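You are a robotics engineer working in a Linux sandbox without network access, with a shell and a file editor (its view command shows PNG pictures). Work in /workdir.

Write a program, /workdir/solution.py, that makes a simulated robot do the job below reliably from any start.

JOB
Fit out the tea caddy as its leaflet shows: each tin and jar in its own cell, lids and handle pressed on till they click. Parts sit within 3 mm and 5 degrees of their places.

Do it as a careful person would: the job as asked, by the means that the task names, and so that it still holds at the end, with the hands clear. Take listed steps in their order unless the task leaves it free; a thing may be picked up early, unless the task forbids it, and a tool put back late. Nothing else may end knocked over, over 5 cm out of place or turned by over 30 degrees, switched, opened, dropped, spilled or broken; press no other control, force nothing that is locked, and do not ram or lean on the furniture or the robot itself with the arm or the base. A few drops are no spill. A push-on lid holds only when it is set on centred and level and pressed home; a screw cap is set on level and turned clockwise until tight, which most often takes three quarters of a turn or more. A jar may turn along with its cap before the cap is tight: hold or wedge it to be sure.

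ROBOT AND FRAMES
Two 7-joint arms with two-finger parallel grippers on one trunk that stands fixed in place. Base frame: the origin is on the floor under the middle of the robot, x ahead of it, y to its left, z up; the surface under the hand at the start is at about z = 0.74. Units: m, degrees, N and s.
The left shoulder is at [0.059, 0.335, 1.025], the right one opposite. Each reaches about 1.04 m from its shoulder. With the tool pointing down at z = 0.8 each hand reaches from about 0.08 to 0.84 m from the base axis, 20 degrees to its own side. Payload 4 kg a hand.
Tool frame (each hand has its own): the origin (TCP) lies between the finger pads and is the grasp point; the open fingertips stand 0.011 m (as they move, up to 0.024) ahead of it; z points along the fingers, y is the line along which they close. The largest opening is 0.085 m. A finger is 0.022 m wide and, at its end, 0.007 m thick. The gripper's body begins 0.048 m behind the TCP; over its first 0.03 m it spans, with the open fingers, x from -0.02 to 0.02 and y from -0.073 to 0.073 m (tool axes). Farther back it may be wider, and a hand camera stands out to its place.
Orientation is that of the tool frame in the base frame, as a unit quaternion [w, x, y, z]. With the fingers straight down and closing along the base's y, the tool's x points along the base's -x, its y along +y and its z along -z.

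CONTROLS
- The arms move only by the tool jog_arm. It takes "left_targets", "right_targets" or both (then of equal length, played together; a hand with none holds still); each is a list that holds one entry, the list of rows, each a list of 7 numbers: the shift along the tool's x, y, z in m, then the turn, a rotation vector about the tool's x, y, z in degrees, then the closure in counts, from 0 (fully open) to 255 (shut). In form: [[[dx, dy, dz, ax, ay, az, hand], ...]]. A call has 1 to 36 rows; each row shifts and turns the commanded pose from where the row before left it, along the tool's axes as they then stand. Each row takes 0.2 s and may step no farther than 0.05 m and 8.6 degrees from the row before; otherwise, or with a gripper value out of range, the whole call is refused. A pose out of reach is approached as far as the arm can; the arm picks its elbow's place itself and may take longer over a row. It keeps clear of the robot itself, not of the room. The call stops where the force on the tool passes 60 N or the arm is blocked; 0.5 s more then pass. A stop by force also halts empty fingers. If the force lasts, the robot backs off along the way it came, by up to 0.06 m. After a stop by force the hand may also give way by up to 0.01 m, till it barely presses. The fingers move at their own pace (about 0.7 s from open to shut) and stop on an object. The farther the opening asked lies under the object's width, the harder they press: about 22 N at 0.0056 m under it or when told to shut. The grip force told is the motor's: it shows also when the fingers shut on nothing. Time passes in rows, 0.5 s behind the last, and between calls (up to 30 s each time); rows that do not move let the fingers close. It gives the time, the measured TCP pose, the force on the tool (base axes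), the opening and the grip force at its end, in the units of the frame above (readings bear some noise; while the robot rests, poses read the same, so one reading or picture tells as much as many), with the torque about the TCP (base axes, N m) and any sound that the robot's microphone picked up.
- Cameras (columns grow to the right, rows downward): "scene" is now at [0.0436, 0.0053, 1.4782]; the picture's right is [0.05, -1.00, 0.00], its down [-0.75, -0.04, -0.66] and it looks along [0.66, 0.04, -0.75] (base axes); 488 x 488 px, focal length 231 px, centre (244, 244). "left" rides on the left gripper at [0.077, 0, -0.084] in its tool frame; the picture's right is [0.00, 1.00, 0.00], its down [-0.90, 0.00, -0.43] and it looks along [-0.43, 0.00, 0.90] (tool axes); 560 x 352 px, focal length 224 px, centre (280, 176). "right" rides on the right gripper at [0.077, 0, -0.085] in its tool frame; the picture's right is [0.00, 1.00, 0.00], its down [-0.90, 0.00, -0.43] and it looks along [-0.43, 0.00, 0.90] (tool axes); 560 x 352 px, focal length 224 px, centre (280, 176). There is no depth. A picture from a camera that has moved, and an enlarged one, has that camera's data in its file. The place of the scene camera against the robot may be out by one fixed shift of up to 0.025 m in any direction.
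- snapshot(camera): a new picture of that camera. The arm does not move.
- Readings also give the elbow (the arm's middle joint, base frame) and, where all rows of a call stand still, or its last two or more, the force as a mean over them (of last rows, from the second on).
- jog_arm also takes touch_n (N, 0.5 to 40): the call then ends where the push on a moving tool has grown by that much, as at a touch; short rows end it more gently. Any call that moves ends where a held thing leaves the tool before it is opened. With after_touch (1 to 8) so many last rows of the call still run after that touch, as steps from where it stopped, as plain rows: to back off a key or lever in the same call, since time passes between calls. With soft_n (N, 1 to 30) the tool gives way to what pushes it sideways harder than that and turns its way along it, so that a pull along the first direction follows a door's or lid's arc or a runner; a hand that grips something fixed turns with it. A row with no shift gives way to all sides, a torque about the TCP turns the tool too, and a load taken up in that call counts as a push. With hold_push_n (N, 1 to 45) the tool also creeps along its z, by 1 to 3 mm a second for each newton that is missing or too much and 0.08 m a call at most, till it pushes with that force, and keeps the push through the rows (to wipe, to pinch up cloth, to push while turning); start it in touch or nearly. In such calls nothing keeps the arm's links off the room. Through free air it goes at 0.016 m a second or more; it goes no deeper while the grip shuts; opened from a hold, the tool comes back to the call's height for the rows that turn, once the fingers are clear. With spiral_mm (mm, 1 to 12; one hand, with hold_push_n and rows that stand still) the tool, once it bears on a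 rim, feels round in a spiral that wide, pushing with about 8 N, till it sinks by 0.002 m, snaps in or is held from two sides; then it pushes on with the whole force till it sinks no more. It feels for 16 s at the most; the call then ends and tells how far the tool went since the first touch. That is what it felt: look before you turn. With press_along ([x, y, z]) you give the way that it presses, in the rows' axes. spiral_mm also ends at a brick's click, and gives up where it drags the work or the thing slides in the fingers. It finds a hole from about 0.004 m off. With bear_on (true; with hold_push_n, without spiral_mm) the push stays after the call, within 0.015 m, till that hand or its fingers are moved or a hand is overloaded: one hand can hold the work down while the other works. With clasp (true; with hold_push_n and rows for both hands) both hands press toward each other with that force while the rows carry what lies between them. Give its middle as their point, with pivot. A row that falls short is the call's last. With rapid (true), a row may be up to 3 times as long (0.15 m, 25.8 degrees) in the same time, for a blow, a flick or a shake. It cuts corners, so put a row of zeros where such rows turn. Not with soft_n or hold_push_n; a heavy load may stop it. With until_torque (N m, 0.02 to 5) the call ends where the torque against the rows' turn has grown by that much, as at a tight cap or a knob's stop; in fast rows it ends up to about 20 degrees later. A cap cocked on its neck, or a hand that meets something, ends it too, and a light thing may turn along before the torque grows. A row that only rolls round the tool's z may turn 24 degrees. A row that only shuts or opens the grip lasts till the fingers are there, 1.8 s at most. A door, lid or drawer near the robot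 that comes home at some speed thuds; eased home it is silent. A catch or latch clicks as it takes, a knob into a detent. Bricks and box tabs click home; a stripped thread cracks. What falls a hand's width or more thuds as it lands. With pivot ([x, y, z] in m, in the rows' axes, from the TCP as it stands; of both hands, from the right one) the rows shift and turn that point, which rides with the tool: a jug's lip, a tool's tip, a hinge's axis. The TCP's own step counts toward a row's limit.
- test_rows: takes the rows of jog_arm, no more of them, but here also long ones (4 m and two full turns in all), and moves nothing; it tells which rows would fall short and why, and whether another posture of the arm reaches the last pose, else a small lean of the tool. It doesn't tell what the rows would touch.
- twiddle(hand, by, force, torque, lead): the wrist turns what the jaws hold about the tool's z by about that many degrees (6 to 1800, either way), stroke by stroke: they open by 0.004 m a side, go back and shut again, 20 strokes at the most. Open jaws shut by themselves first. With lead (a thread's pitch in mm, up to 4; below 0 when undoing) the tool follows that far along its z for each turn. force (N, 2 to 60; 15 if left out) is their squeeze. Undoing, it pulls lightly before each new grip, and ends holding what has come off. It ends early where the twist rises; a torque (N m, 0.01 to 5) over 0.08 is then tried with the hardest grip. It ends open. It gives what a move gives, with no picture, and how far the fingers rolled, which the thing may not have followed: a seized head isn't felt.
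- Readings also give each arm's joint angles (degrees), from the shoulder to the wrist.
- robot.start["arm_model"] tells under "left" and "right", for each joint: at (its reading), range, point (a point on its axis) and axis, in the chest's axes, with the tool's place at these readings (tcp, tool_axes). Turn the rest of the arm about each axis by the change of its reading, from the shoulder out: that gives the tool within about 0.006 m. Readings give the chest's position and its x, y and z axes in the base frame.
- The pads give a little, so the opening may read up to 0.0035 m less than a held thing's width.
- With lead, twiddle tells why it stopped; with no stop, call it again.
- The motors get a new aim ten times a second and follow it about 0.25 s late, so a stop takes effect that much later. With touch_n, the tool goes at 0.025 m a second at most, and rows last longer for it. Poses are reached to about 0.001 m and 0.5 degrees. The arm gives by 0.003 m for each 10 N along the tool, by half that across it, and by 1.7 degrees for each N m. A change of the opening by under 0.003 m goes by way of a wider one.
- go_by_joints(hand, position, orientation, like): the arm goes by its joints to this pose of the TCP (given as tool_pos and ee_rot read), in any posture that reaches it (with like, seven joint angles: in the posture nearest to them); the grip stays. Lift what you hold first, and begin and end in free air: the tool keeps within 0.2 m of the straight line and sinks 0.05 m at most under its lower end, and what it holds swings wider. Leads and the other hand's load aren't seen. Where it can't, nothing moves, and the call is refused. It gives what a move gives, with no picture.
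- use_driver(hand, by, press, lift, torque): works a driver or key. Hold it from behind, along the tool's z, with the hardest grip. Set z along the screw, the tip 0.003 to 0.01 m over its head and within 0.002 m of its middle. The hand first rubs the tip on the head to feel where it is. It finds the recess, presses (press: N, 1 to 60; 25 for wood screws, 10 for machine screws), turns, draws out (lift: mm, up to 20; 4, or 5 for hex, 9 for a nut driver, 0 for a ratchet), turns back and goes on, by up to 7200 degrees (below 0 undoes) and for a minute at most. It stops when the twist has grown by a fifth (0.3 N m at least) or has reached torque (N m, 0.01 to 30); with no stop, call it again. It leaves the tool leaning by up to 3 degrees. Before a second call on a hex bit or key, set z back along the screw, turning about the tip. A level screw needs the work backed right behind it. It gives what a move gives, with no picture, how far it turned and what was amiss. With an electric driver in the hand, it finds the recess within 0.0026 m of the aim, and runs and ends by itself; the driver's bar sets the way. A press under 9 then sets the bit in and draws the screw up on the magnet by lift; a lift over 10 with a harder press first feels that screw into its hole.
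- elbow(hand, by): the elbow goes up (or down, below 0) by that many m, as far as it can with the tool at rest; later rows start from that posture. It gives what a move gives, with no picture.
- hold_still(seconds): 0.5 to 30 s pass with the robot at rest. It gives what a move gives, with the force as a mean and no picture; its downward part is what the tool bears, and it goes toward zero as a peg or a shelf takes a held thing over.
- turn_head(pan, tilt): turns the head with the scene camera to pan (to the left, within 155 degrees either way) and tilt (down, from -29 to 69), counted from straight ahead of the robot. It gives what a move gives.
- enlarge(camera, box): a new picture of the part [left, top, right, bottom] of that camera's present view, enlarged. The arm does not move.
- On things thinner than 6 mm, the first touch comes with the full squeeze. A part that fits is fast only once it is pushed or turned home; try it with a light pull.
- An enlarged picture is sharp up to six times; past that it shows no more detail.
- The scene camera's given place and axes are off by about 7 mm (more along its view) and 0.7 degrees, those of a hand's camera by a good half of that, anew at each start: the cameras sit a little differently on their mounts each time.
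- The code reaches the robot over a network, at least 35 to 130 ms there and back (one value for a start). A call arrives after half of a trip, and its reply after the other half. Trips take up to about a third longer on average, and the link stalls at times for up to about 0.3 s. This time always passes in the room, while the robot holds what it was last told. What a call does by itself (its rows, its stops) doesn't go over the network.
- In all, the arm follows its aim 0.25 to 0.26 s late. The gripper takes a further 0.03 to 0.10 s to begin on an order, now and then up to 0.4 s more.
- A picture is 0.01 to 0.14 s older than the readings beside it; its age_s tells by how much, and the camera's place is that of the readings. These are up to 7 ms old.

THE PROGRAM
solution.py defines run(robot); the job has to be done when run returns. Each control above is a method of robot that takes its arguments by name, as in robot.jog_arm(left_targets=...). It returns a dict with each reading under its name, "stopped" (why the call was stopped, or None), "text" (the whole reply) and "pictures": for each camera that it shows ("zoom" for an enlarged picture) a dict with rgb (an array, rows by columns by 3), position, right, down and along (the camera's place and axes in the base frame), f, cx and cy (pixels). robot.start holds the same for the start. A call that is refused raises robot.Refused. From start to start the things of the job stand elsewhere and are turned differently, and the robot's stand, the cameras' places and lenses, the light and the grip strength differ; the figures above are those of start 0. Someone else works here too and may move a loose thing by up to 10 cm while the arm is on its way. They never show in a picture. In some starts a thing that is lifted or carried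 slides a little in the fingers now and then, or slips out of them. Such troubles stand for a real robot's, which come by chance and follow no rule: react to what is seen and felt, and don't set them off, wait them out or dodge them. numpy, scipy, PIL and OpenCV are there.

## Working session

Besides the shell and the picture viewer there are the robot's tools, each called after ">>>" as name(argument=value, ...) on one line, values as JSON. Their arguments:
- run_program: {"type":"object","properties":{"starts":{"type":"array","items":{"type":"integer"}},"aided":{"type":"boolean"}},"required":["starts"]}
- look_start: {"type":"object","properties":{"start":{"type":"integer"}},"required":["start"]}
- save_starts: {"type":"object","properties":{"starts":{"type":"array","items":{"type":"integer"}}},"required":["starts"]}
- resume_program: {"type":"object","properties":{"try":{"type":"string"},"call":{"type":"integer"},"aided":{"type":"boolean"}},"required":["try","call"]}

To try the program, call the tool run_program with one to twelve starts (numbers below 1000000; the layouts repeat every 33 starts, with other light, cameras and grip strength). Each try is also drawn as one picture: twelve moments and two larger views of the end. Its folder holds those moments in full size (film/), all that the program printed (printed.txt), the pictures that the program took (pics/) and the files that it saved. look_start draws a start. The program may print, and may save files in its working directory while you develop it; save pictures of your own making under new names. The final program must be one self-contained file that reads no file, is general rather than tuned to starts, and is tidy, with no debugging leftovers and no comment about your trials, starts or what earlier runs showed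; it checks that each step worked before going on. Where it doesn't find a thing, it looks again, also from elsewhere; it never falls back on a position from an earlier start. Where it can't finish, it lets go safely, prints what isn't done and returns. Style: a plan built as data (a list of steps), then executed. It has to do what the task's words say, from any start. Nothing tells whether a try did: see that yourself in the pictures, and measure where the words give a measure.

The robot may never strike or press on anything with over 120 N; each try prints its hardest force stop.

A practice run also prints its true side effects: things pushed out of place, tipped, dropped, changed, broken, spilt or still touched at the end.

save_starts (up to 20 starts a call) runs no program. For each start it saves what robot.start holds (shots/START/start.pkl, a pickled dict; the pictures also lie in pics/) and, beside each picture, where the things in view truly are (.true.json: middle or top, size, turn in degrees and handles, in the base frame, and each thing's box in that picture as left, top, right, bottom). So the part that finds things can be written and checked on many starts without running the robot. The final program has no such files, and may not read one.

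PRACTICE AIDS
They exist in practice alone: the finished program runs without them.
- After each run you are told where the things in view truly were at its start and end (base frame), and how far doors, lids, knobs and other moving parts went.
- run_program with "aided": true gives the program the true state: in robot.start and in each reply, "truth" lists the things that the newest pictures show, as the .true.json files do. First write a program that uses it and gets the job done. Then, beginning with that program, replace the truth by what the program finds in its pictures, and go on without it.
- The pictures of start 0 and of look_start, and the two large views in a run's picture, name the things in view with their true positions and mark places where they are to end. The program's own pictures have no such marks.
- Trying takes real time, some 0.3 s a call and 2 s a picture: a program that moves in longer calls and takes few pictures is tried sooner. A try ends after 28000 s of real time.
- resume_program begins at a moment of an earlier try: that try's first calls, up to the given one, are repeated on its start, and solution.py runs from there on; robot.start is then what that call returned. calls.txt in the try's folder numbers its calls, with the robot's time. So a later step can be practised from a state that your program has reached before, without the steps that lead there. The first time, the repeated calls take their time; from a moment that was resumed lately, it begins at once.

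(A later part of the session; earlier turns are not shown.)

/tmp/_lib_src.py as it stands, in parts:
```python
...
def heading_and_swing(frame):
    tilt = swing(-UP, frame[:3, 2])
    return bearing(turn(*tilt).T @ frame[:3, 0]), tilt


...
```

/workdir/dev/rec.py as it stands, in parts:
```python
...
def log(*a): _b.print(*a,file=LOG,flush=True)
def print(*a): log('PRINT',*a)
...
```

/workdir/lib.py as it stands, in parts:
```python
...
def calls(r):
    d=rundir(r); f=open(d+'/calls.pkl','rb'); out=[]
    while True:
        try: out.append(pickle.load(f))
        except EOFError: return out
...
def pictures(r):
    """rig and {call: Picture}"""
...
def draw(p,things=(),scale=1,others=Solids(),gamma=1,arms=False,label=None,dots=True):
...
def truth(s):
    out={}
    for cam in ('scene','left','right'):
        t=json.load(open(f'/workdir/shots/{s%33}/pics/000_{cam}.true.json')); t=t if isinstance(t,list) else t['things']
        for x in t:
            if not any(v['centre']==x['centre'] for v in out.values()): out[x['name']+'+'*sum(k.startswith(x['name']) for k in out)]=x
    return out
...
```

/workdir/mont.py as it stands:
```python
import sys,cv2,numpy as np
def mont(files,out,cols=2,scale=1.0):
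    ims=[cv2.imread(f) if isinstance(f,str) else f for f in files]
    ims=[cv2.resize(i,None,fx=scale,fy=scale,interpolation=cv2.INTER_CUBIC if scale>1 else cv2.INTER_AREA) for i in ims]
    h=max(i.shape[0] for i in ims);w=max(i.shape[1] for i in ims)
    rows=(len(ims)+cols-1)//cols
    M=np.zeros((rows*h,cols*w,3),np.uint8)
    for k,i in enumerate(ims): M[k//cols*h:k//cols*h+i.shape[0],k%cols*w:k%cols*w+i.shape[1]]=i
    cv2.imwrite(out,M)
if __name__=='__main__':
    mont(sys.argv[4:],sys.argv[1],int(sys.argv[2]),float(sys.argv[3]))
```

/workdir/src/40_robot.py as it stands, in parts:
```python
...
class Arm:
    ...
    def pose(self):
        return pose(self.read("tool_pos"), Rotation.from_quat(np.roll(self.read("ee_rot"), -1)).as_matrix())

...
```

View /workdir/runs/015_start2/film.png

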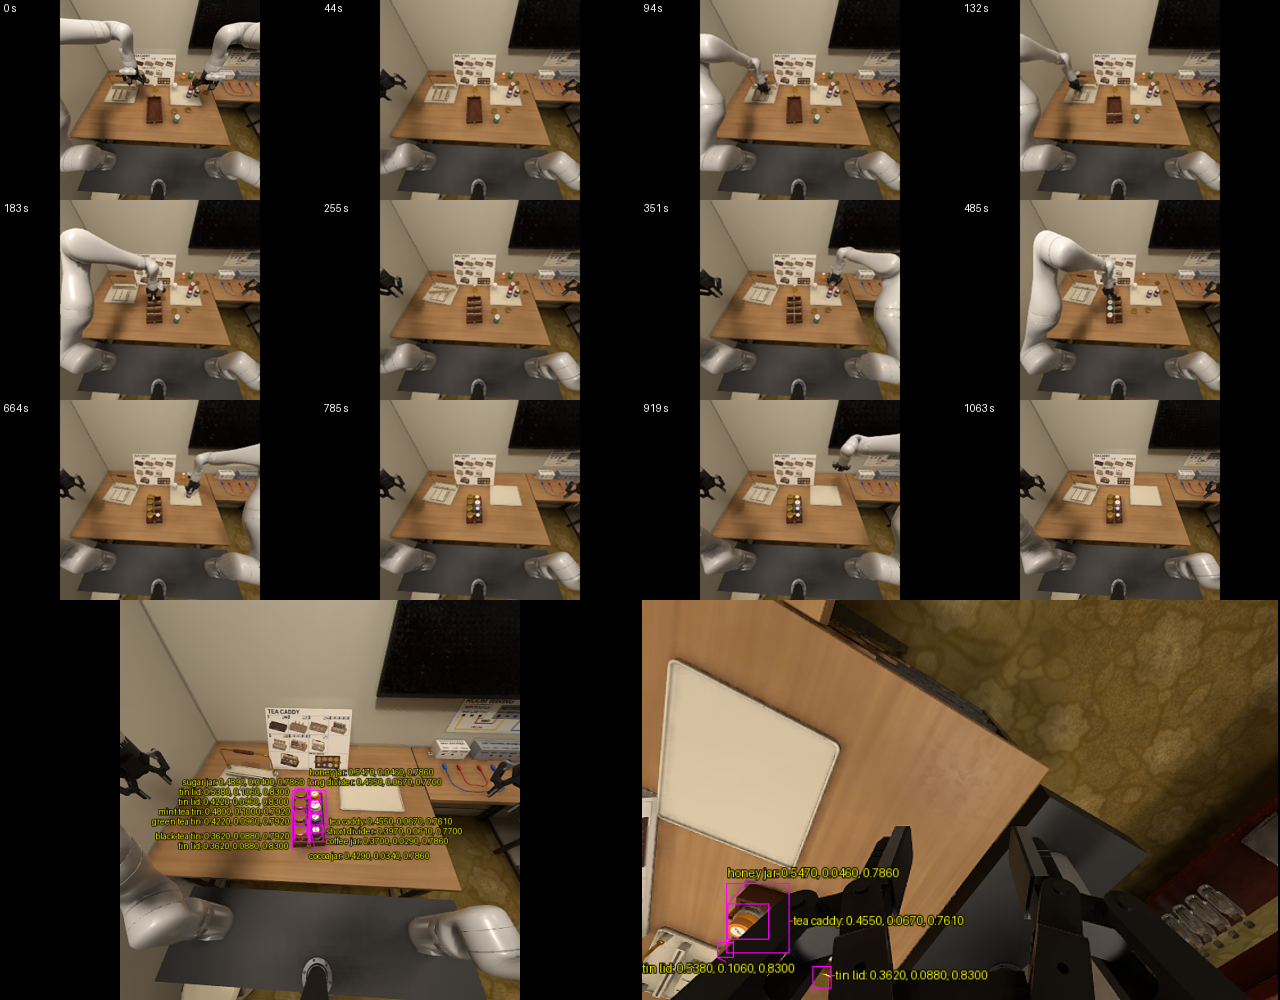

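```bash
cd /workdir; cat > sl.sh <<'E'
#!/bin/sh
# sl.sh run from to : log lines between steps
awk -v a="== STEP $2 " -v b="== STEP $3 " 'index($0,a){p=1} index($0,b){p=0} p' runs/$1/log.txt | grep -v -E "^[0-9]+ (enlarge|snapshot)" | sed -e 's/: the force on the tool changed by as mu.*/TOUCH/' -e "s/{'touch_n': \([0-9]*\)}/t\1/" -e "s/{'hold_push_n': \([0-9]*\)}/push\1/" -e 's/, / /g' -e 's/  */ /g' | cut -c1-${4:-150}
E
chmod +x sl.sh; grep -E "^== STEP|M .*handle" runs/015_start2/log.txt | cut -c1-140 | head -40; ./sl.sh 015_start0 2 4 | head -120
```

```text
== STEP 0 short divider call 44 t 66.8 cpu 23
   M  handle None None d [0. 0. 0.] [ 0. -0. -0.] 
== STEP 1 short divider call 74 t 117.7 cpu 25
   M  handle None None d [0. 0. 0.] [ 0. -0. -0.] 
== STEP 2 short divider call 105 t 151.2 cpu 27
   M  handle None None d [0. 0. 0.] [ 0. -0. -0.] 
== STEP 3 long divider call 134 t 184.1 cpu 29
   M  handle True [0.69, 0.69] d [0.3 1.2 0. ] [ 0.  0. -0.] 
   M  handle False [0.1, 0.29] d [0. 0. 0.] [0. 0. 0.] 
== STEP 4 black tea call 263 t 333.5 cpu 41
== STEP 5 green tea call 296 t 375.6 cpu 42
== STEP 6 mint tea call 325 t 413.2 cpu 44
== STEP 7 lemon tea call 357 t 457.1 cpu 45
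== STEP 8 lid call 387 t 489.2 cpu 47
== STEP 9 lid call 417 t 519.2 cpu 49
== STEP 10 lid call 445 t 549.6 cpu 51
== STEP 11 lid call 477 t 587.1 cpu 53
== STEP 12 coffee call 505 t 619.9 cpu 54
== STEP 13 cocoa call 534 t 652.4 cpu 56
== STEP 14 sugar call 563 t 686.2 cpu 58
== STEP 15 honey call 591 t 719.0 cpu 59
== STEP 16 handle call 622 t 757.0 cpu 61
== STEP 2 short divider call 108 t 162.2 cpu 27
109 163.6 jog l 1 [0.4676 0.1118 0.8778] F [-0.2 0.0 -0.1] w 0.0221 
111 166.4 jog l 11 [0.6041 0.4693 0.8986] F [-0.3 0.0 -0.6] w 0.0221 
112 167.2 jog l 1 [0.6051 0.4698 0.9011] F [-0.3 -0.4 0.1] w 0.0221 
 M handle None None d [0. 0. 0.] [ 0. 0. -0.] 
 M long divider True [0.91 0.9] d [-0.1 0.8 0. ] [ 0. -0. -0.] err [-0.5 -1.5 -0.1] yaw 0.1 lean 0.0/0
 M short divider True [0.9 0.94] d [ 0.8 0.5 -0. ] [ 0. -0. 0.2] err [ 0.8 -0.6 -0.1] yaw 0.0 lean 0.0/0
114 168.6 jog l 2 [0.6059 0.4695 0.8299] F [1.1 0.5 -0.3] w 0.0221 
 M short divider True [0.79 0.76] d [1.3 0. 0. ] [ 0. 0. -0.1] err [ 2.1 -0.6 -0.1] yaw -0.1 lean 0.0/0
116 169.6 jog l 1 [0.607 0.4696 0.8208] F [0.7 -0.1 0.8] w 0.0221 
117 171.8 jog l 8 t4 [0.6065 0.4697 0.7929] F [-0.1 0.0 0.2] w 0.0221 
118 172.5 jog l 1 [0.6065 0.4697 0.7929] F [0.6 -0.2 0.1] w 0.0221 
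119 173.5 jog l 1 [0.6065 0.4697 0.793] F [0.5 -0.2 0.8] w 0.0049 
120 175.0 jog l 4 [0.6075 0.4687 0.8223] F [0.0 0.3 0.0] w 0.0049 
121 176.4 jog l 4 [0.6069 0.4697 0.8524] F [-0.6 -0.2 0.4] w 0.0049 
122 177.2 jog l 1 [0.6069 0.4697 0.8916] F [1.3 0.8 -0.6] w 0.0049 
124 180.0 jog l 11 [0.4087 0.1066 0.9072] F [0.6 0.1 0.2] w 0.0049 
125 180.8 jog l 1 [0.4093 0.1048 0.9072] F [-0.7 0.5 -0.4] w 0.0049 
 M caddy True [0.9 0.9] d [-0.5 0.1 -0. ] [-0. 0. 0.] err [-0.2 -0.4 -0.1] yaw -0.4 lean 0.0/0
 M held short divider True [0.84 0.93] d [-0.3 1.2 -3.1] [-1.4 0.3 0. ] err [ 0.2 -1.5 -0. ] yaw 0.4 lean 1.2/0
128 182.3 jog l 2 [0.4082 0.1024 0.8439] F [-0.1 -0.5 0.8] w 0.0049 
 M caddy True [0.92 0.92] d [ 0.1 -0.2 -0. ] [-0. 0. -0.] err [-0.1 -0.6 -0.1] yaw -0.4 lean 0.0/0
 M held short divider True [0.96 1.0] d [-0.1 0.2 0.7] [ 0.1 0. -0. ] err [-0.2 -1.1 -0.6] yaw 0.4 lean 0.3/1
131 183.7 jog l 1 [0.4085 0.1006 0.8355] F [-0.5 0.0 -0.5] w 0.0049 
132 184.4 jog l 1 [0.4095 0.101 0.8354] F [0.2 0.4 -0.6] w 0.0049 
133 186.6 jog l 8 t2 [0.4103 0.1006 0.8236] F [0.0 0.5 -0.2] w 0.0049 
134 190.1 jog l 19 t7 [0.4105 0.1021 0.803] F [-0.2 0.0 1.6] w 0.0049 )TOUCH
135 191.2 jog l 1 [0.4104 0.101 0.8028] F [0.1 0.6 -0.5] w 0.0119 
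136 193.0 jog l 6 [0.4098 0.1017 0.8431] F [-0.3 0.2 0.5] w 0.0119 
137 194.0 jog l 2 [0.4095 0.1005 0.882] F [0.0 -2.0 -0.7] w 0.0119 
 M caddy True [0.92 0.92] d [ 0.1 -0.1 -0. ] [-0. 0. 0.] err [-0.1 -0.7 -0.1] yaw -0.4 lean 0.0/0
 M short divider True [0.98 0.77] d [0.8 0.2 0.1] [ 0. -0. 0.] err [ 0.5 -0.3 0. ] yaw -0.4 lean 0.0/0
== STEP 3 long divider call 138 t 194.0 cpu 28
139 199.7 jog l 1 [0.4094 0.1005 0.8815] F [-0.8 -0.1 -0.1] w 0.0179 
141 206.2 jog l 28 [0.6813 0.3039 0.8695] F [-0.2 0.2 -0.4] w 0.0179 
142 206.9 jog l 1 [0.6821 0.303 0.8516] F [-0.3 -0.6 0.3] w 0.0179 
 M handle True [0.67 0.67] d [ 1.2 0.8 -0. ] [ 0. -0. -0.2] 
 M long divider True [0.89 0.91] d [ 0.1 -0.3 0. ] [-0. -0. -0.] err [-0.4 -1.8 -0.1] yaw 0.0 lean 0.0/0
144 209.4 jog l 2 [0.6018 0.3069 0.8518] F [0.5 0.6 0.2] w 0.0179 
145 210.4 jog l 2 [0.6107 0.3589 0.8123] F [-0.4 -0.5 0.5] w 0.0179 
146 211.4 jog l 2 [0.689 0.3599 0.81] F [0.1 0.4 0.9] w 0.0179 
 M long divider True [0.93 0.93] d [ 0.2 -1.2 -0. ] [-0. -0. -0.1] err [-0.2 -3. -0.1] yaw -0.1 lean 0.0/0
148 212.5 jog l 1 [0.6918 0.3681 0.8055] F [-0.3 0.2 -0.3] w 0.0179 
149 214.7 jog l 8 t4 [0.6976 0.3923 0.7906] F [-0.2 0.6 -0.1] w 0.0179 
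150 215.4 jog l 1 [0.6975 0.392 0.7905] F [0.1 -0.1 0.2] w 0.0179 
151 216.4 jog l 1 [0.6972 0.3924 0.7905] F [1.0 -0.1 -0.3] w 0.0095 
152 217.6 jog l 3 [0.6968 0.3914 0.8148] F [-0.9 1.1 -1.0] w 0.0049 
153 219.4 jog l 6 [0.6571 0.3973 0.8149] F [0.3 0.4 -0.5] w 0.0047 
154 221.0 jog l 5 [0.6388 0.4006 0.8408] F [-0.1 -0.2 -0.7] w 0.0047 
156 222.6 jog l 5 [0.6283 0.3939 0.837] F [-0.4 0.3 -1.1] w 0.0047 
 M held long divider True [0.96 0.95] d [-0.4 -0.1 0. ] [-0.1 -0. 0. ] err [ 0.6 -3.4 0.5] yaw 0.0 lean 0.3/1
158 223.7 jog l 1 [0.6287 0.3938 0.816] F [0.7 -0.3 0.2] w 0.0047 
159 224.5 jog l 1 [0.6278 0.3945 0.8153] F [-0.5 -0.5 -0.2] w 0.0047 
160 226.5 jog l 11 t2 [0.6274 0.3935 0.8067] F [0.5 -0.2 0.8] w 0.0047 TOUCH
161 227.5 jog l 1 [0.6275 0.3936 0.8068] F [0.4 -0.9 -1.3] w 0.012 
162 229.3 jog l 6 [0.6276 0.3931 0.8483] F [-0.3 0.0 0.1] w 0.012 
163 230.5 jog l 1 [0.6274 0.3931 0.8473] F [0.0 -0.4 0.7] w 0.0177 
165 237.2 jog l 30 [0.6281 0.378 0.9176] F [-0.1 0.2 0.1] w 0.0177 
 M handle True [0.63 0.73] d [-2.2 -0.1 -0. ] [ 0. -0. 0.7] 
 M long divider True [0.97 0.97] d [-0.3 1.4 0. ] [-0. 0. -0.1] err [ 0.5 -0.4 1.2] yaw -0.3 lean 0.3/0
167 238.7 jog l 2 [0.6291 0.3808 0.8474] F [0.5 -0.3 0.2] w 0.0177 
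 M long divider True [0.97 0.99] d [0.3 0.6 0. ] [-0. 0. 0.1] err [0.8 0.3 1.2] yaw -0.2 lean 0.3/0
169 239.8 jog l 1 [0.6288 0.3814 0.8375] F [-0.5 -1.4 0.4] w 0.0177 
170 241.9 jog l 8 t4 [0.6284 0.3819 0.8078] F [0.2 0.4 0.1] w 0.0177 
171 242.7 jog l 1 [0.6285 0.3821 0.8083] F [-0.2 -0.5 0.4] w 0.0177 
172 243.7 jog l 1 [0.6289 0.381 0.8085] F [1.0 -1.0 0.6] w 0.0048 
173 245.1 jog l 4 [0.629 0.3813 0.8384] F [-0.4 0.1 -0.5] w 0.0048 
174 246.4 jog l 4 [0.6297 0.3808 0.8682] F [-0.7 -0.5 -0.3] w 0.0048 
175 247.4 jog l 1 [0.6289 0.3813 0.89] F [0.2 0.6 0.1] w 0.0048 
177 250.4 jog l 12 [0.497 0.1162 0.9155] F [-0.4 -0.1 -0.3] w 0.0048 
 M caddy True [0.95 0.95] d [-0.1 0.2 0. ] [ 0. -0. 0.] err [-0.1 -0.5 -0.1] yaw -0.4 lean 0.0/0
 M held long divider True [0.97 0.73] d [-0.4 -0.8 0. ] [ 0.1 -0.2 -0.1] err [-0.5 -0.6 1.2] yaw -0.5 lean 0.1/0
180 252.1 jog l 2 [0.4985 0.1185 0.8492] F [0.1 0.7 -0.7] w 0.0048 
 M caddy True [0.93 0.93] d [0.2 0.2 0. ] [-0. -0. 0.] err [ 0.1 -0.3 -0.1] yaw -0.4 lean 0.0/0
 M held long divider True [0.99 0.99] d [-0.1 -0.2 0.2] [-0.1 -0.2 -0. ] err [-0.1 -0.6 1. ] yaw -0.5 lean 0.5/0
183 253.4 jog l 1 [0.4979 0.1178 0.8405] F [-1.2 0.2 -1.6] w 0.0048 
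184 254.2 jog l 1 [0.499 0.1178 0.8394] F [0.2 0.1 -0.5] w 0.0048 
185 255.6 jog l 13 t2 [0.4985 0.1178 0.837] F [0.0 0.1 -0.1] w 0.0048 TOUCH
186 261.2 jog l 25 push2 [0.4987 0.1184 0.8286] F [-0.4 0.7 0.9] w 0.0048 
187 262.2 jog l 6 t2 [0.4985 0.118 0.8284] F [0.0 -0.4 -0.8] w 0.0048 TOUCH
188 267.7 jog l 25 push2 [0.4982 0.1182 0.8266] F [-0.1 0.1 0.6] w 0.005 
189 268.8 jog l 4 t2 [0.4982 0.118 0.8265] F [-0.9 0.0 0.0] w 0.005 TOUCH
190 274.4 jog l 25 push2 [0.4984 0.1177 0.8263] F [-3.2 -0.1 2.0] w 0.0051 
191 275.3 jog l 4 t2 [0.4983 0.1176 0.8261] F [-0.3 0.4 0.1] w 0.0049 TOUCH
192 280.9 jog l 25 push2 [0.4984 0.1176 0.8261] F [-3.2 -0.4 0.5] w 0.0049 
!! TROUBLE the long divider does not go in
PRINT long divider: the long divider does not go in
193 282.6 jog l 6 [0.4993 0.1184 0.8853] F [0.2 -0.8 -0.5] w 0.0049 
194 283.4 jog l 1 [0.4994 0.1171 0.9197] F [-0.5 -0.1 -0.7] w 0.0049 
196 286.9 jog l 10 [0.3591 0.4771 1.0656] F [-0.9 -0.1 -0.5] w 0.0049 
 M caddy True [0.96 0.96] d [ 0.1 -0.2 0. ] [-0. -0. 0.] err [ 0.2 -0.6 -0.1] yaw -0.4 lean 0.0/0
 M green tea True [0.84 0.83] d [ 0.4 -0.4 -0. ] [ 0. -0. -0.] err [ 0.8 -1.3 -0.5] yaw 0.0 lean 0.0/0
 M lid True [0.96 0.96] d [-0. -0. 0.] [-0. -0. -0.] err [ 0.7 -0.4 -0.4] yaw 0.0 lean 0.0/0
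 M coffee True [0.88 0.89] d [-0.2 0.1 -0. ] [ 0. -0. -0.] err [ 0.2 -0.3 -0.3] yaw 0.0 lean 0.0/0
 M lid True [0.98 0.98] d [ 0. -0.1 0. ] [-0. -0. -0.] err [ -33.6 -175.2 -0.4] yaw 0.0 lean 0.0/0
 M lid True [0.95 0.95] d [ 0.1 -0. -0. ] [ 0. 0. -0.] err [ 0.3 -0.4 -0.4] yaw 0.0 lean 0.0/0
 M sugar True [0.57 0.65] d [ 0.6 -0.1 0. ] [0. 0. 0.] err [ 0.5 -0.4 -0.2] yaw 0.0 lean 0.0/0
 M lid True [0.98 0.98] d [-0. -0.1 0. ] [ 0. -0. -0.] err [ 0.6 -0.4 -0.4] yaw 0.0 lean 0.0/0
 M black tea True [0.81 0.8] d [ 0.1 -0. -0. ] [-0. -0. 0.] err [ 1. -0.6 -0.5] yaw 0.0 lean 0.0/0
 M handle True [0.85 0.85] d [ 0.7 -1.2 -0. ] [-0. -0. -0.5] 
 M mint tea True [0.81 0.81] d [-0.1 -0.1 -0. ] [0. 0. 0.] err [ 0.4 -1.3 -0.5] yaw 0.0 lean 0.0/0
 M cocoa True [0.91 0.89] d [ 0.1 -0.2 -0. ] [-0. 0. 0.] err [ 1.5 -0.9 -0.3] yaw 0.0 lean 0.0/0
 M honey True [0.94 0.93] d [-0. -0. 0.] [ 0. 0. -0.] err [ 0.6 -0.9 -0.2] yaw 0.0 lean 0.0/0
 M lemon tea True [0.81 0.84] d [ 0. 0.2 -0. ] [ 0. -0. -0.] err [ 0.1 -1. -0.5] yaw 0.0 lean 0.0/0
 D [] lost []
 D [] lost []
204 293.7 jog l 10 [0.4965 0.1186 0.9199] F [0.6 1.0 0.0] w 0.0049 
205 295.2 jog l 1 [0.497 0.1176 0.917] F [-0.7 0.0 0.1] w 0.0049 
 M caddy True [0.96 0.96] d [-0.5 0.3 0. ] [-0. 0. -0.] err [-0.3 -0.2 -0.1] yaw -0.4 lean 0.0/0
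 M held long divider True [1.0 0.97] d [-0.2 0.4 0.2] [-0.1 -0.2 -0. ] err [-1. -1. 2.1] yaw -0.2 lean 0.3/0
208 296.7 jog l 2 [0.4993 0.1173 0.8491] F [1.3 -0.6 -0.5] w 0.0049 
 M caddy True [0.9 0.9] d [ 0.2 -0.1 -0. ] [-0. 0. -0.] err [-0.1 -0.3 -0.1] yaw -0.4 lean 0.0/0
 M held long divider True [0.99 0.99] d [-0.1 -0.1 0.2] [-0.1 -0.3 0.1] err [ 0.1 -1.3 2.5] yaw -0.3 lean 0.3/0
211 298.1 jog l 1 [0.4981 0.1186 0.8389] F [0.3 -1.3 -0.3] w 0.0049 
212 298.9 jog l 1 [0.4984 0.1186 0.8396] F [0.3 -0.6 -0.2] w 0.0049 
213 300.6 jog l 13 t2 [0.4975 0.1194 0.8337] F [0.4 -0.4 0.1] w 0.0049 TOUCH
214 306.2 jog l 25 push2 [0.4977 0.1186 0.8268] F [0.1 -1.1 1.9] w 0.0049 
215 307.3 jog l 5 t2 [0.4972 0.1184 0.8266] F [-0.1 -0.5 1.6] w 0.0049 TOUCH
216 312.9 jog l 25 push2 [0.4984 0.119 0.8262] F [0.9 -1.4 0.6] w 0.0049 
217 313.9 jog l 5 t2 [0.4983 0.1189 0.8262] F [-0.4 -0.8 0.0] w 0.0049 TOUCH
```

```bash
cd /workdir; for s in 2 3; do ./sl.sh 015_start$s 3 4 | grep -B3 -A14 "jog l 13 t2" | grep -v "M caddy"| tail -n 16; echo; done;  ./sl.sh 015_start0 3 4 | grep -E "t2|push|t7|TROUB|held" | tail -n 42 | cut -c1-130
```

```text
 M held long divider True [0.92 0.86] d [0.2 0.4 0.1] [ 0. -0.4 0.1] err [ 1. -0.6 -10.8] yaw -0.2 lean 0.4/6
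256 323.3 jog l 1 [0.4856 0.0696 0.8446] F [-0.4 -1.0 -0.7] w 0.0048 
257 324.1 jog l 1 [0.4854 0.0708 0.8444] F [0.2 -0.1 -1.0] w 0.0048 
258 327.3 jog l 13 t2 [0.4875 0.0704 0.8269] F [-0.8 1.0 -0.3] w 0.0048 
259 329.8 jog l 19 t7 [0.4876 0.0703 0.8171] F [-1.0 0.0 1.0] w 0.0048 TOUCH
260 330.7 jog l 1 [0.4876 0.0703 0.8171] F [0.4 -0.2 0.8] w 0.012 
261 332.5 jog l 6 [0.4872 0.0689 0.8566] F [0.2 0.0 0.4] w 0.012 
262 333.5 jog l 2 [0.488 0.0701 0.8959] F [-0.8 0.6 0.1] w 0.012 
 M long divider True [1.0 0.97] d [-0.2 -0.3 -0.1] [ 0. -0. -0.1] err [ 0.1 -0.2 -0.2] yaw 0.4 lean 0.0/0

 M held long divider True [0.9 0.81] d [0.4 0.3 0.1] [-0. -0.1 0.1] err [-0.2 -0.4 -0.4] yaw -0.1 lean 0.2/0
220 299.8 jog l 1 [0.5002 0.1389 0.839] F [-0.3 -0.8 0.2] w 0.0049 
221 300.6 jog l 1 [0.5013 0.139 0.8391] F [-0.5 0.9 -0.1] w 0.0049 
222 303.2 jog l 13 t2 [0.5012 0.1397 0.8265] F [-2.1 -0.3 0.6] w 0.0049 )TOUCH
223 308.8 jog l 25 push2 [0.5012 0.1397 0.8202] F [-3.5 -0.4 1.3] w 0.0049 
224 312.6 jog l 19 t7 [0.5007 0.1398 0.7951] F [0.0 -0.6 -0.8] w 0.0049 )TOUCH
225 313.5 jog l 1 [0.5017 0.1396 0.7953] F [-0.4 -0.1 -0.6] w 0.0121 
226 315.3 jog l 6 [0.5013 0.14 0.8352] F [0.4 0.1 -0.2] w 0.0121 
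227 316.3 jog l 2 [0.5006 0.14 0.8754] F [0.3 -0.8 -0.4] w 0.0121 
 M long divider True [0.61 0.64] d [ 0.6 0.1 -0. ] [-0. -0. 0.] err [-0.5 -0.7 -0.1] yaw -0.4 lean 0.0/0

191 275.3 jog l 4 t2 [0.4983 0.1176 0.8261] F [-0.3 0.4 0.1] w 0.0049 TOUCH
192 280.9 jog l 25 push2 [0.4984 0.1176 0.8261] F [-3.2 -0.4 0.5] w 0.0049 
!! TROUBLE the long divider does not go in
 M held long divider True [1.0 0.97] d [-0.2 0.4 0.2] [-0.1 -0.2 -0. ] err [-1. -1. 2.1] yaw -0.2 lean 0.3/0
 M held long divider True [0.99 0.99] d [-0.1 -0.1 0.2] [-0.1 -0.3 0.1] err [ 0.1 -1.3 2.5] yaw -0.3 lean 0.3/0
213 300.6 jog l 13 t2 [0.4975 0.1194 0.8337] F [0.4 -0.4 0.1] w 0.0049 TOUCH
214 306.2 jog l 25 push2 [0.4977 0.1186 0.8268] F [0.1 -1.1 1.9] w 0.0049 
215 307.3 jog l 5 t2 [0.4972 0.1184 0.8266] F [-0.1 -0.5 1.6] w 0.0049 TOUCH
216 312.9 jog l 25 push2 [0.4984 0.119 0.8262] F [0.9 -1.4 0.6] w 0.0049 
217 313.9 jog l 5 t2 [0.4983 0.1189 0.8262] F [-0.4 -0.8 0.0] w 0.0049 TOUCH
218 319.5 jog l 25 push2 [0.4984 0.1187 0.8261] F [-1.1 -0.2 1.2] w 0.0049 
219 320.5 jog l 5 t2 [0.4984 0.1187 0.8261] F [0.2 -0.2 0.6] w 0.0049 TOUCH
220 326.1 jog l 25 push2 [0.4983 0.1187 0.8258] F [-1.1 -0.8 2.8] w 0.0049 
!! TROUBLE the long divider does not go in
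 M held long divider True [0.99 0.97] d [-0.3 -0.4 0.1] [-0. -0.3 -0. ] err [-1.7 -0.8 7.7] yaw -0.2 lean 0.3/4
 M held long divider True [1.0 0.99] d [-0.5 -0.1 0.1] [-0. -0.4 0. ] err [-2.1 -1.1 7.2] yaw -0.2 lean 0.4/4
241 344.6 jog l 14 t2 [0.4994 0.1184 0.8401] F [0.6 -0.4 1.0] w 0.0051 TOUCH
242 350.2 jog l 25 push2 [0.4984 0.1193 0.8402] F [1.3 -1.0 0.3] w 0.0051 
243 351.1 jog l 14 t2 [0.4983 0.1191 0.8402] F [0.4 0.1 -0.7] w 0.0051 TOUCH
244 356.7 jog l 25 push2 [0.4985 0.1193 0.8405] F [0.4 -1.4 0.4] w 0.0046 
245 357.7 jog l 14 t2 [0.4988 0.1193 0.8405] F [0.5 -0.6 0.0] w 0.0054 TOUCH
246 363.3 jog l 25 push2 [0.4989 0.1192 0.8402] F [-0.9 0.8 1.7] w 0.0048 
247 364.4 jog l 14 t2 [0.4995 0.1183 0.8401] F [0.0 -1.0 1.1] w 0.0048 TOUCH
248 370.0 jog l 25 push2 [0.4989 0.1192 0.8402] F [0.4 -0.5 0.1] w 0.0048 
!! TROUBLE the long divider does not go in
 M held long divider True [0.86 0.83] d [-0.2 -0. 0. ] [-0. -0.1 -0.1] err [-3.8 -2.2 10. ] yaw 0.5 lean 0.2/12
 M held long divider True [0.88 0.95] d [3.4 0.4 2.3] [ 1.1 -5.4 0.2] err [-0.2 -1.2 12.5] yaw -0.2 lean 5.7/12
270 389.6 jog l 15 t2 [0.4986 0.1179 0.8383] F [0.8 0.1 0.5] w 0.0047 TOUCH
271 395.1 jog l 25 push2 [0.4983 0.1185 0.8388] F [3.9 0.4 2.0] w 0.0048 
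272 396.3 jog l 17 t2 [0.4983 0.1183 0.8389] F [2.6 -0.1 0.7] w 0.0048 TOUCH
273 401.9 jog l 25 push2 [0.4982 0.1186 0.839] F [3.4 1.3 1.6] w 0.0051 
274 403.0 jog l 17 t2 [0.4982 0.1184 0.8391] F [0.4 -1.1 1.1] w 0.0051 TOUCH
275 408.6 jog l 25 push2 [0.4982 0.1181 0.8391] F [3.3 0.0 2.1] w 0.0047 
276 409.7 jog l 17 t2 [0.4982 0.118 0.8392] F [0.5 0.3 1.0] w 0.0047 TOUCH
277 415.3 jog l 25 push2 [0.4982 0.1179 0.8392] F [0.9 0.5 0.4] w 0.0047 
!! TROUBLE the long divider does not go in
 M held long divider True [0.68 0.84] d [ 1.1 0.2 -13.8] [ 2.2 -14.1 -0.2] err [-0.5 -1.2 5.9] yaw 0.5 lean 14.4/16
 M held long divider True [0.88 0.94] d [-0.8 0.9 -5.7] [ 0.8 -2.4 -0.1] err [-0.1 -0.6 1.8] yaw 0.4 lean 2.7/2
298 434.4 jog l 13 t2 [0.5072 0.1194 0.8361] F [-0.4 0.5 0.7] w 0.0047 TOUCH
299 440.0 jog l 25 push2 [0.5075 0.1194 0.8264] F [-2.5 1.0 0.6] w 0.0047 
300 441.0 jog l 2 t2 [0.5073 0.119 0.8237] F [-1.0 0.7 -0.8] w 0.0047 
301 442.6 jog l 19 t7 [0.5073 0.1192 0.82] F [-0.2 0.0 1.3] w 0.0047 TOUCH
```

```bash
cd /workdir; ./sl.sh 015_start1 3 4 | head -52 | cut -c1-130
```

```text
== STEP 3 long divider call 145 t 209.7 cpu 38
146 215.3 jog l 1 [0.4533 0.0796 0.8759] F [-0.5 -0.1 -0.3] w 0.018 
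148 221.9 jog l 30 [0.6779 0.2676 0.8684] F [0.0 0.0 -0.5] w 0.018 
149 222.7 jog l 1 [0.6779 0.2657 0.8655] F [-0.3 1.1 0.3] w 0.018 
 M handle True [0.69 0.7] d [-0.1 1.7 -0. ] [ 0. 0. -0.] 
 M long divider True [0.85 0.88] d [ 0.1 -0.1 0. ] [-0. 0. 0.] err [-0.6 -1. -0.1] yaw -0.2 lean 0.0/0
151 225.4 jog l 2 [0.5958 0.2752 0.8642] F [-0.1 -0.7 0.3] w 0.018 
152 226.3 jog l 2 [0.6116 0.3144 0.812] F [0.7 -0.4 0.0] w 0.018 
153 227.4 jog l 2 [0.691 0.3114 0.8125] F [0.3 -0.5 0.6] w 0.018 
 M long divider True [0.86 0.86] d [ 0.7 -0. 0. ] [-0. 0. 0.1] err [ 0.1 -1. -0.1] yaw -0.1 lean 0.0/0
155 228.4 jog l 1 [0.693 0.3182 0.8072] F [0.0 -0.5 0.4] w 0.018 
156 230.6 jog l 8 t4 [0.6977 0.3436 0.7902] F [-0.4 -0.9 -0.2] w 0.018 
157 231.4 jog l 1 [0.6977 0.3438 0.7902] F [-0.2 0.2 -0.2] w 0.018 
158 232.3 jog l 1 [0.6974 0.3439 0.7904] F [0.3 0.3 -0.4] w 0.0092 
159 233.5 jog l 3 [0.697 0.3449 0.8142] F [-0.2 0.9 0.0] w 0.005 
160 235.4 jog l 6 [0.6567 0.3486 0.8139] F [0.0 0.5 -0.2] w 0.005 
161 237.0 jog l 5 [0.6375 0.3528 0.8405] F [0.5 0.1 1.1] w 0.005 
163 238.6 jog l 5 [0.6278 0.3439 0.8372] F [-0.9 0.3 -0.8] w 0.005 
164 239.4 jog l 1 [0.6292 0.3435 0.837] F [0.6 -0.3 -0.7] w 0.005 
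 M held long divider True [0.89 1.0] d [-0.6 2.5 5.8] [-5.9 -0.1 -0.1] err [-0.5 1.2 6.4] yaw 0.3 lean 5.7/1
166 240.6 jog l 1 [0.6295 0.3404 0.8083] F [0.4 0.5 -0.3] w 0.005 
167 241.3 jog l 1 [0.6295 0.3399 0.8083] F [0.0 0.3 -1.2] w 0.005 
168 242.4 jog l 11 t2 [0.6299 0.3389 0.8077] F [0.5 0.3 -0.5] w 0.005 TOUCH
169 243.4 jog l 1 [0.6299 0.3386 0.8076] F [-1.2 -0.1 0.8] w 0.0121 
170 245.2 jog l 6 [0.6288 0.3396 0.8472] F [0.0 -0.3 1.1] w 0.0121 
171 246.2 jog l 1 [0.6288 0.3396 0.8472] F [0.7 0.4 0.2] w 0.0182 
173 253.0 jog l 31 [0.6321 0.3296 0.9277] F [0.6 0.3 0.7] w 0.0182 
174 253.8 jog l 1 [0.6321 0.3299 0.9267] F [-0.5 0.0 0.6] w 0.0182 
 M handle True [0.63 0.63] d [ 0.7 0.3 -0. ] [ 0. -0. -0.1] 
 M long divider True [0.58 0.64] d [2.5 5. 0. ] [-0. 0. 0.4] err [20.3 9.3 27.8] yaw 0.1 lean 0.4/90
176 255.1 jog l 2 [0.6333 0.3333 0.8577] F [1.4 0.8 0.5] w 0.0182 
177 255.9 jog l 1 [0.6343 0.3342 0.8565] F [-1.0 0.5 0.2] w 0.0182 
 M long divider True [0.53 0.55] d [1.4 0.2 0. ] [-0. 0. -0.1] err [21.6 9.5 27.8] yaw 0.0 lean 0.4/90
179 256.8 jog l 1 [0.6365 0.334 0.8461] F [-0.6 0.4 0.3] w 0.0182 
180 259.0 jog l 8 t4 [0.6367 0.334 0.8158] F [-0.1 -0.8 -0.2] w 0.0182 
181 259.8 jog l 1 [0.6368 0.3341 0.8164] F [0.5 0.1 1.0] w 0.0182 
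182 260.7 jog l 1 [0.6369 0.3341 0.8164] F [-0.3 0.3 0.9] w 0.0002 
183 261.7 jog l 1 [0.6368 0.3341 0.8164] F [-0.8 0.3 0.1] w 0.0181 
184 263.2 jog l 5 [0.6349 0.3346 0.8562] F [-0.1 -0.1 -0.4] w 0.0181 
!! TROUBLE the fingers did not close on the long divider
PRINT long divider: the fingers did not close on the long divider
185 265.0 jog l 6 [0.6359 0.3358 0.9164] F [0.8 0.4 0.8] w 0.0181 
186 265.7 jog l 1 [0.6362 0.3356 0.9196] F [-0.2 -0.3 -0.3] w 0.0181 
188 270.0 jog l 18 [0.361 0.4807 1.0681] F [-1.3 -0.1 0.2] w 0.0181 
189 270.7 jog l 1 [0.361 0.4811 1.0702] F [-0.3 0.8 -0.5] w 0.0181 
 M caddy True [0.98 0.98] d [ 0.3 0.1 -0. ] [ 0. 0. -0.] err [ 0.3 -0.2 -0.1] yaw 0.1 lean 0.0/0
 M lid True [0.98 0.98] d [0.1 0. 0. ] [-0. -0. -0.] err [-0.5 0.9 -0.4] yaw 0.0 lean 0.0/0
 M sugar True [0.7 0.52] d [ 1.5 1.4 -0. ] [-0. -0. 0.] err [-0.9 0.5 -0.2] yaw 0.0 lean 0.0/0
 M lid True [0.95 0.95] d [-0. -0.1 0. ] [-0. -0. -0.] err [-0.5 0.3 -0.4] yaw 0.0 lean 0.0/0
 M honey True [0.95 0.94] d [ 0. -0.1 -0. ] [-0. 0. 0.] err [-0.7 0.3 -0.3] yaw 0.0 lean 0.0/0
 M long divider False [0.25 0.37] d [0. 0. 0.] [-0. -0. 0.] err [21.6 9.5 27.8] yaw 0.0 lean 0.4/90
 M mint tea True [0.84 0.84] d [-0.2 -0.1 -0. ] [ 0. -0. 0.] err [-0.5 -0.7 -0.5] yaw 0.0 lean 0.0/0
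```

```bash
cd /workdir; cat > ft.py <<'E'
from lib import *
c=calls('runs/'+sys.argv[1]); side=sys.argv[2]; np.set_printoptions(precision=2)
for n in eval(sys.argv[3]):
    _,name,kw,r=c[n]
    if side+'_force' not in r or name!='jog_arm': continue
    R=Rotation.from_quat(np.roll(r[side+'_ee_rot'],-1)).as_matrix(); h,t=heading_and_swing(pose(rotation=R))
    print(n,{k:v for k,v in kw.items() if k in('touch_n','hold_push_n')},(np.array(r[side+'_tool_pos'])*1000).round(1),round(h,1),t[:2],'F',r[side+'_force'],'T',r[side+'_wrist_torque'],[ (k,str(v)[:60]) for k,v in r.items() if 'mean' in k or 'push' in k])
E
python ft.py 015_start0 left "[*range(184,194),*range(212,222)]"; python ft.py 015_start3 left "range(221,226)"; python - <<'E'
from lib import *
c=calls('runs/015_start0'); print(c[186][3]['text'][:900]); print(c[185][3]['text'][:400])
print([truth(s)['tea caddy']['yaw'] for s in range(33)])
E
```

```text
184 {} [499.  117.8 839.4] 10.1 [0.31 0.37] F [0.2, 0.1, -0.5] T [-0.03, -0.01, 0.01] []
185 {'touch_n': 2} [498.5 117.8 837. ] 10.1 [0.31 0.37] F [0.0, 0.1, -0.1] T [0.0, 0.0, -0.06] []
186 {'hold_push_n': 2} [498.7 118.4 828.6] 10.1 [0.33 0.14] F [-0.4, 0.7, 0.9] T [0.02, -0.05, 0.08] []
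187 {'touch_n': 2} [498.5 118.  828.4] 10.0 [0.33 0.14] F [0.0, -0.4, -0.8] T [0.03, -0.08, 0.0] []
188 {'hold_push_n': 2} [498.2 118.2 826.6] 9.9 [0.32 0.26] F [-0.1, 0.1, 0.6] T [0.01, 0.02, 0.04] []
189 {'touch_n': 2} [498.2 118.  826.5] 9.9 [0.32 0.26] F [-0.9, 0.0, 0.0] T [0.0, 0.01, 0.01] []
190 {'hold_push_n': 2} [498.4 117.7 826.3] 9.8 [0.19 0.48] F [-3.2, -0.1, 2.0] T [-0.02, 0.06, -0.04] []
191 {'touch_n': 2} [498.3 117.6 826.1] 9.6 [0.2  0.36] F [-0.3, 0.4, 0.1] T [0.02, 0.06, -0.04] []
192 {'hold_push_n': 2} [498.4 117.6 826.1] 9.6 [0.19 0.48] F [-3.2, -0.4, 0.5] T [-0.01, 0.07, 0.0] []
193 {} [499.3 118.4 885.3] 9.8 [0.21 0.25] F [0.2, -0.8, -0.5] T [0.01, -0.05, -0.02] []
212 {} [498.4 118.6 839.6] 9.8 [0.3  0.49] F [0.3, -0.6, -0.2] T [0.01, -0.04, 0.03] []
213 {'touch_n': 2} [497.5 119.4 833.7] 9.8 [0.3  0.49] F [0.4, -0.4, 0.1] T [-0.02, 0.01, -0.01] []
214 {'hold_push_n': 2} [497.7 118.6 826.8] 9.6 [0.16 0.82] F [0.1, -1.1, 1.9] T [-0.02, -0.02, -0.01] []
215 {'touch_n': 2} [497.2 118.4 826.6] 9.6 [0.28 0.83] F [-0.1, -0.5, 1.6] T [0.0, -0.06, 0.0] []
216 {'hold_push_n': 2} [498.4 119.  826.2] 9.6 [0.28 0.83] F [0.9, -1.4, 0.6] T [-0.02, 0.01, -0.04] []
217 {'touch_n': 2} [498.3 118.9 826.2] 9.6 [0.28 0.83] F [-0.4, -0.8, 0.0] T [0.01, -0.06, 0.02] []
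218 {'hold_push_n': 2} [498.4 118.7 826.1] 9.6 [0.38 0.95] F [-1.1, -0.2, 1.2] T [0.01, -0.01, -0.04] []
219 {'touch_n': 2} [498.4 118.7 826.1] 9.6 [0.28 0.83] F [0.2, -0.2, 0.6] T [0.04, -0.04, 0.0] []
220 {'hold_push_n': 2} [498.3 118.7 825.8] 9.6 [0.28 0.83] F [-1.1, -0.8, 2.8] T [0.02, -0.05, 0.02] []
221 {} [497.7 117.4 886.8] 9.6 [0.28 0.83] F [1.0, -0.2, -1.2] T [-0.03, 0.01, -0.04] []
221 {} [501.3 139.  839.1] -5.6 [0.23 0.1 ] F [-0.5, 0.9, -0.1] T [0.0, -0.01, 0.04] []
222 {'touch_n': 2} [501.2 139.7 826.5] -5.6 [0.23 0.1 ] F [-2.1, -0.3, 0.6] T [-0.01, -0.02, 0.02] []
223 {'hold_push_n': 2} [501.2 139.7 820.2] -5.4 [-0.09  0.46] F [-3.5, -0.4, 1.3] T [0.03, 0.06, 0.05] []
224 {'touch_n': 7} [500.7 139.8 795.1] -5.4 [-0.1   0.23] F [0.0, -0.6, -0.8] T [0.01, -0.04, 0.06] []
225 {} [501.7 139.6 795.3] -5.4 [-0.1   0.23] F [-0.4, -0.1, -0.6] T [-0.03, 0.04, -0.01] [('left_mean force', '[0.13, 0.13, 0.24]'), ('right_mean force', '[0.11, 0.19, 0.07]')]
time_s: 261.2
left_tool_pos: [0.4987, 0.1184, 0.8286]
left_ee_rot: [-0.003, 0.996, 0.088, -0.001]
left_force: [-0.4, 0.7, 0.9]
left_wrist_torque: [0.02, -0.05, 0.08]
left_grip_width: 0.0048
left_finger_force: 19.5
left_joint angles: [26.1, 38.3, 0.5, 95.3, -0.1, 46.7, -35.7]
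left_elbow: [0.299, 0.2191, 1.3553]
right_tool_pos: [0.361, -0.4806, 1.0705]
right_ee_rot: [0.0, 0.867, -0.499, 0.001]
right_force: [-1.3, -1.7, 0.8]
right_wrist_torque: [0.0, 0.0, 0.01]
right_grip_width: 0.0852
right_finger_force: 0.0
right_joint angles: [-50.5, 5.0, -26.0, 97.3, 2.3, 78.1, -35.7]
right_elbow: [0.0781, -0.3631, 1.4443]
left joints allow a turn about the tool's z of: [260.0, -190.0]
chest position: [-0.0, -0.0, 1.0248]
chest axes: [[1.0, 0.0, 0.0], [0.0, 1.0, 0.0], [0.0, 0.0, 1.0]]
head pan, tilt: [3.1, 49.0]
time_s: 255.6
left_tool_pos: [0.4985, 0.1178, 0.837]
left_ee_rot: [-0.003, 0.996, 0.088, -0.003]
left_force: [0.0, 0.1, -0.1]
left_wrist_torque: [0.0, 0.0, -0.06]
left_grip_width: 0.0048
left_finger_force: 20.0
left_joint angles: [26.0, 37.6, 0.4, 94.6, -0.1, 48.2, -35.7]
left_elbow: [0.2946, 0.2241, 1.3591]
right_tool_pos: [0.361, -0.4806, 1.0705]
right_ee_rot: [0.0, 0.867, -0.499, 0.001]
right_f
[-170.0, 161.0, 6.0, 175.0, 18.0, -90.0, -90.0, -90.0, -90.0, 21.0, -90.0, -5.0, 34.0, -90.0, 167.0, -92.0, -179.0, -90.0, -87.0, -10.0, -162.0, -11.0, -85.0, -100.0, -90.0, -7.0, -3.0, 176.0, -19.0, -90.0, 171.0, 175.0, -167.0]
```

```bash
cd /workdir; python - <<'E'
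from lib import *
rig,P=pictures('runs/015_start0')
ks=[n for n in P if 176<n<190]; print(ks)
rig3,P3=pictures('runs/015_start3'); k3=[n for n in P3 if 215<n<230]; print(k3)
ims=[draw(P[n],gamma=.7) for n in ks[:4]]+[draw(P3[k3[-1]],gamma=.7),draw(P3[k3[0]],gamma=.7)]
cv2.imwrite('v/a.png',np.vstack([np.hstack(ims[i:i+2]) for i in (0,2,4)]))
E
```

```text
[178, 179, 181, 182]
[216, 218, 219, 228]
```

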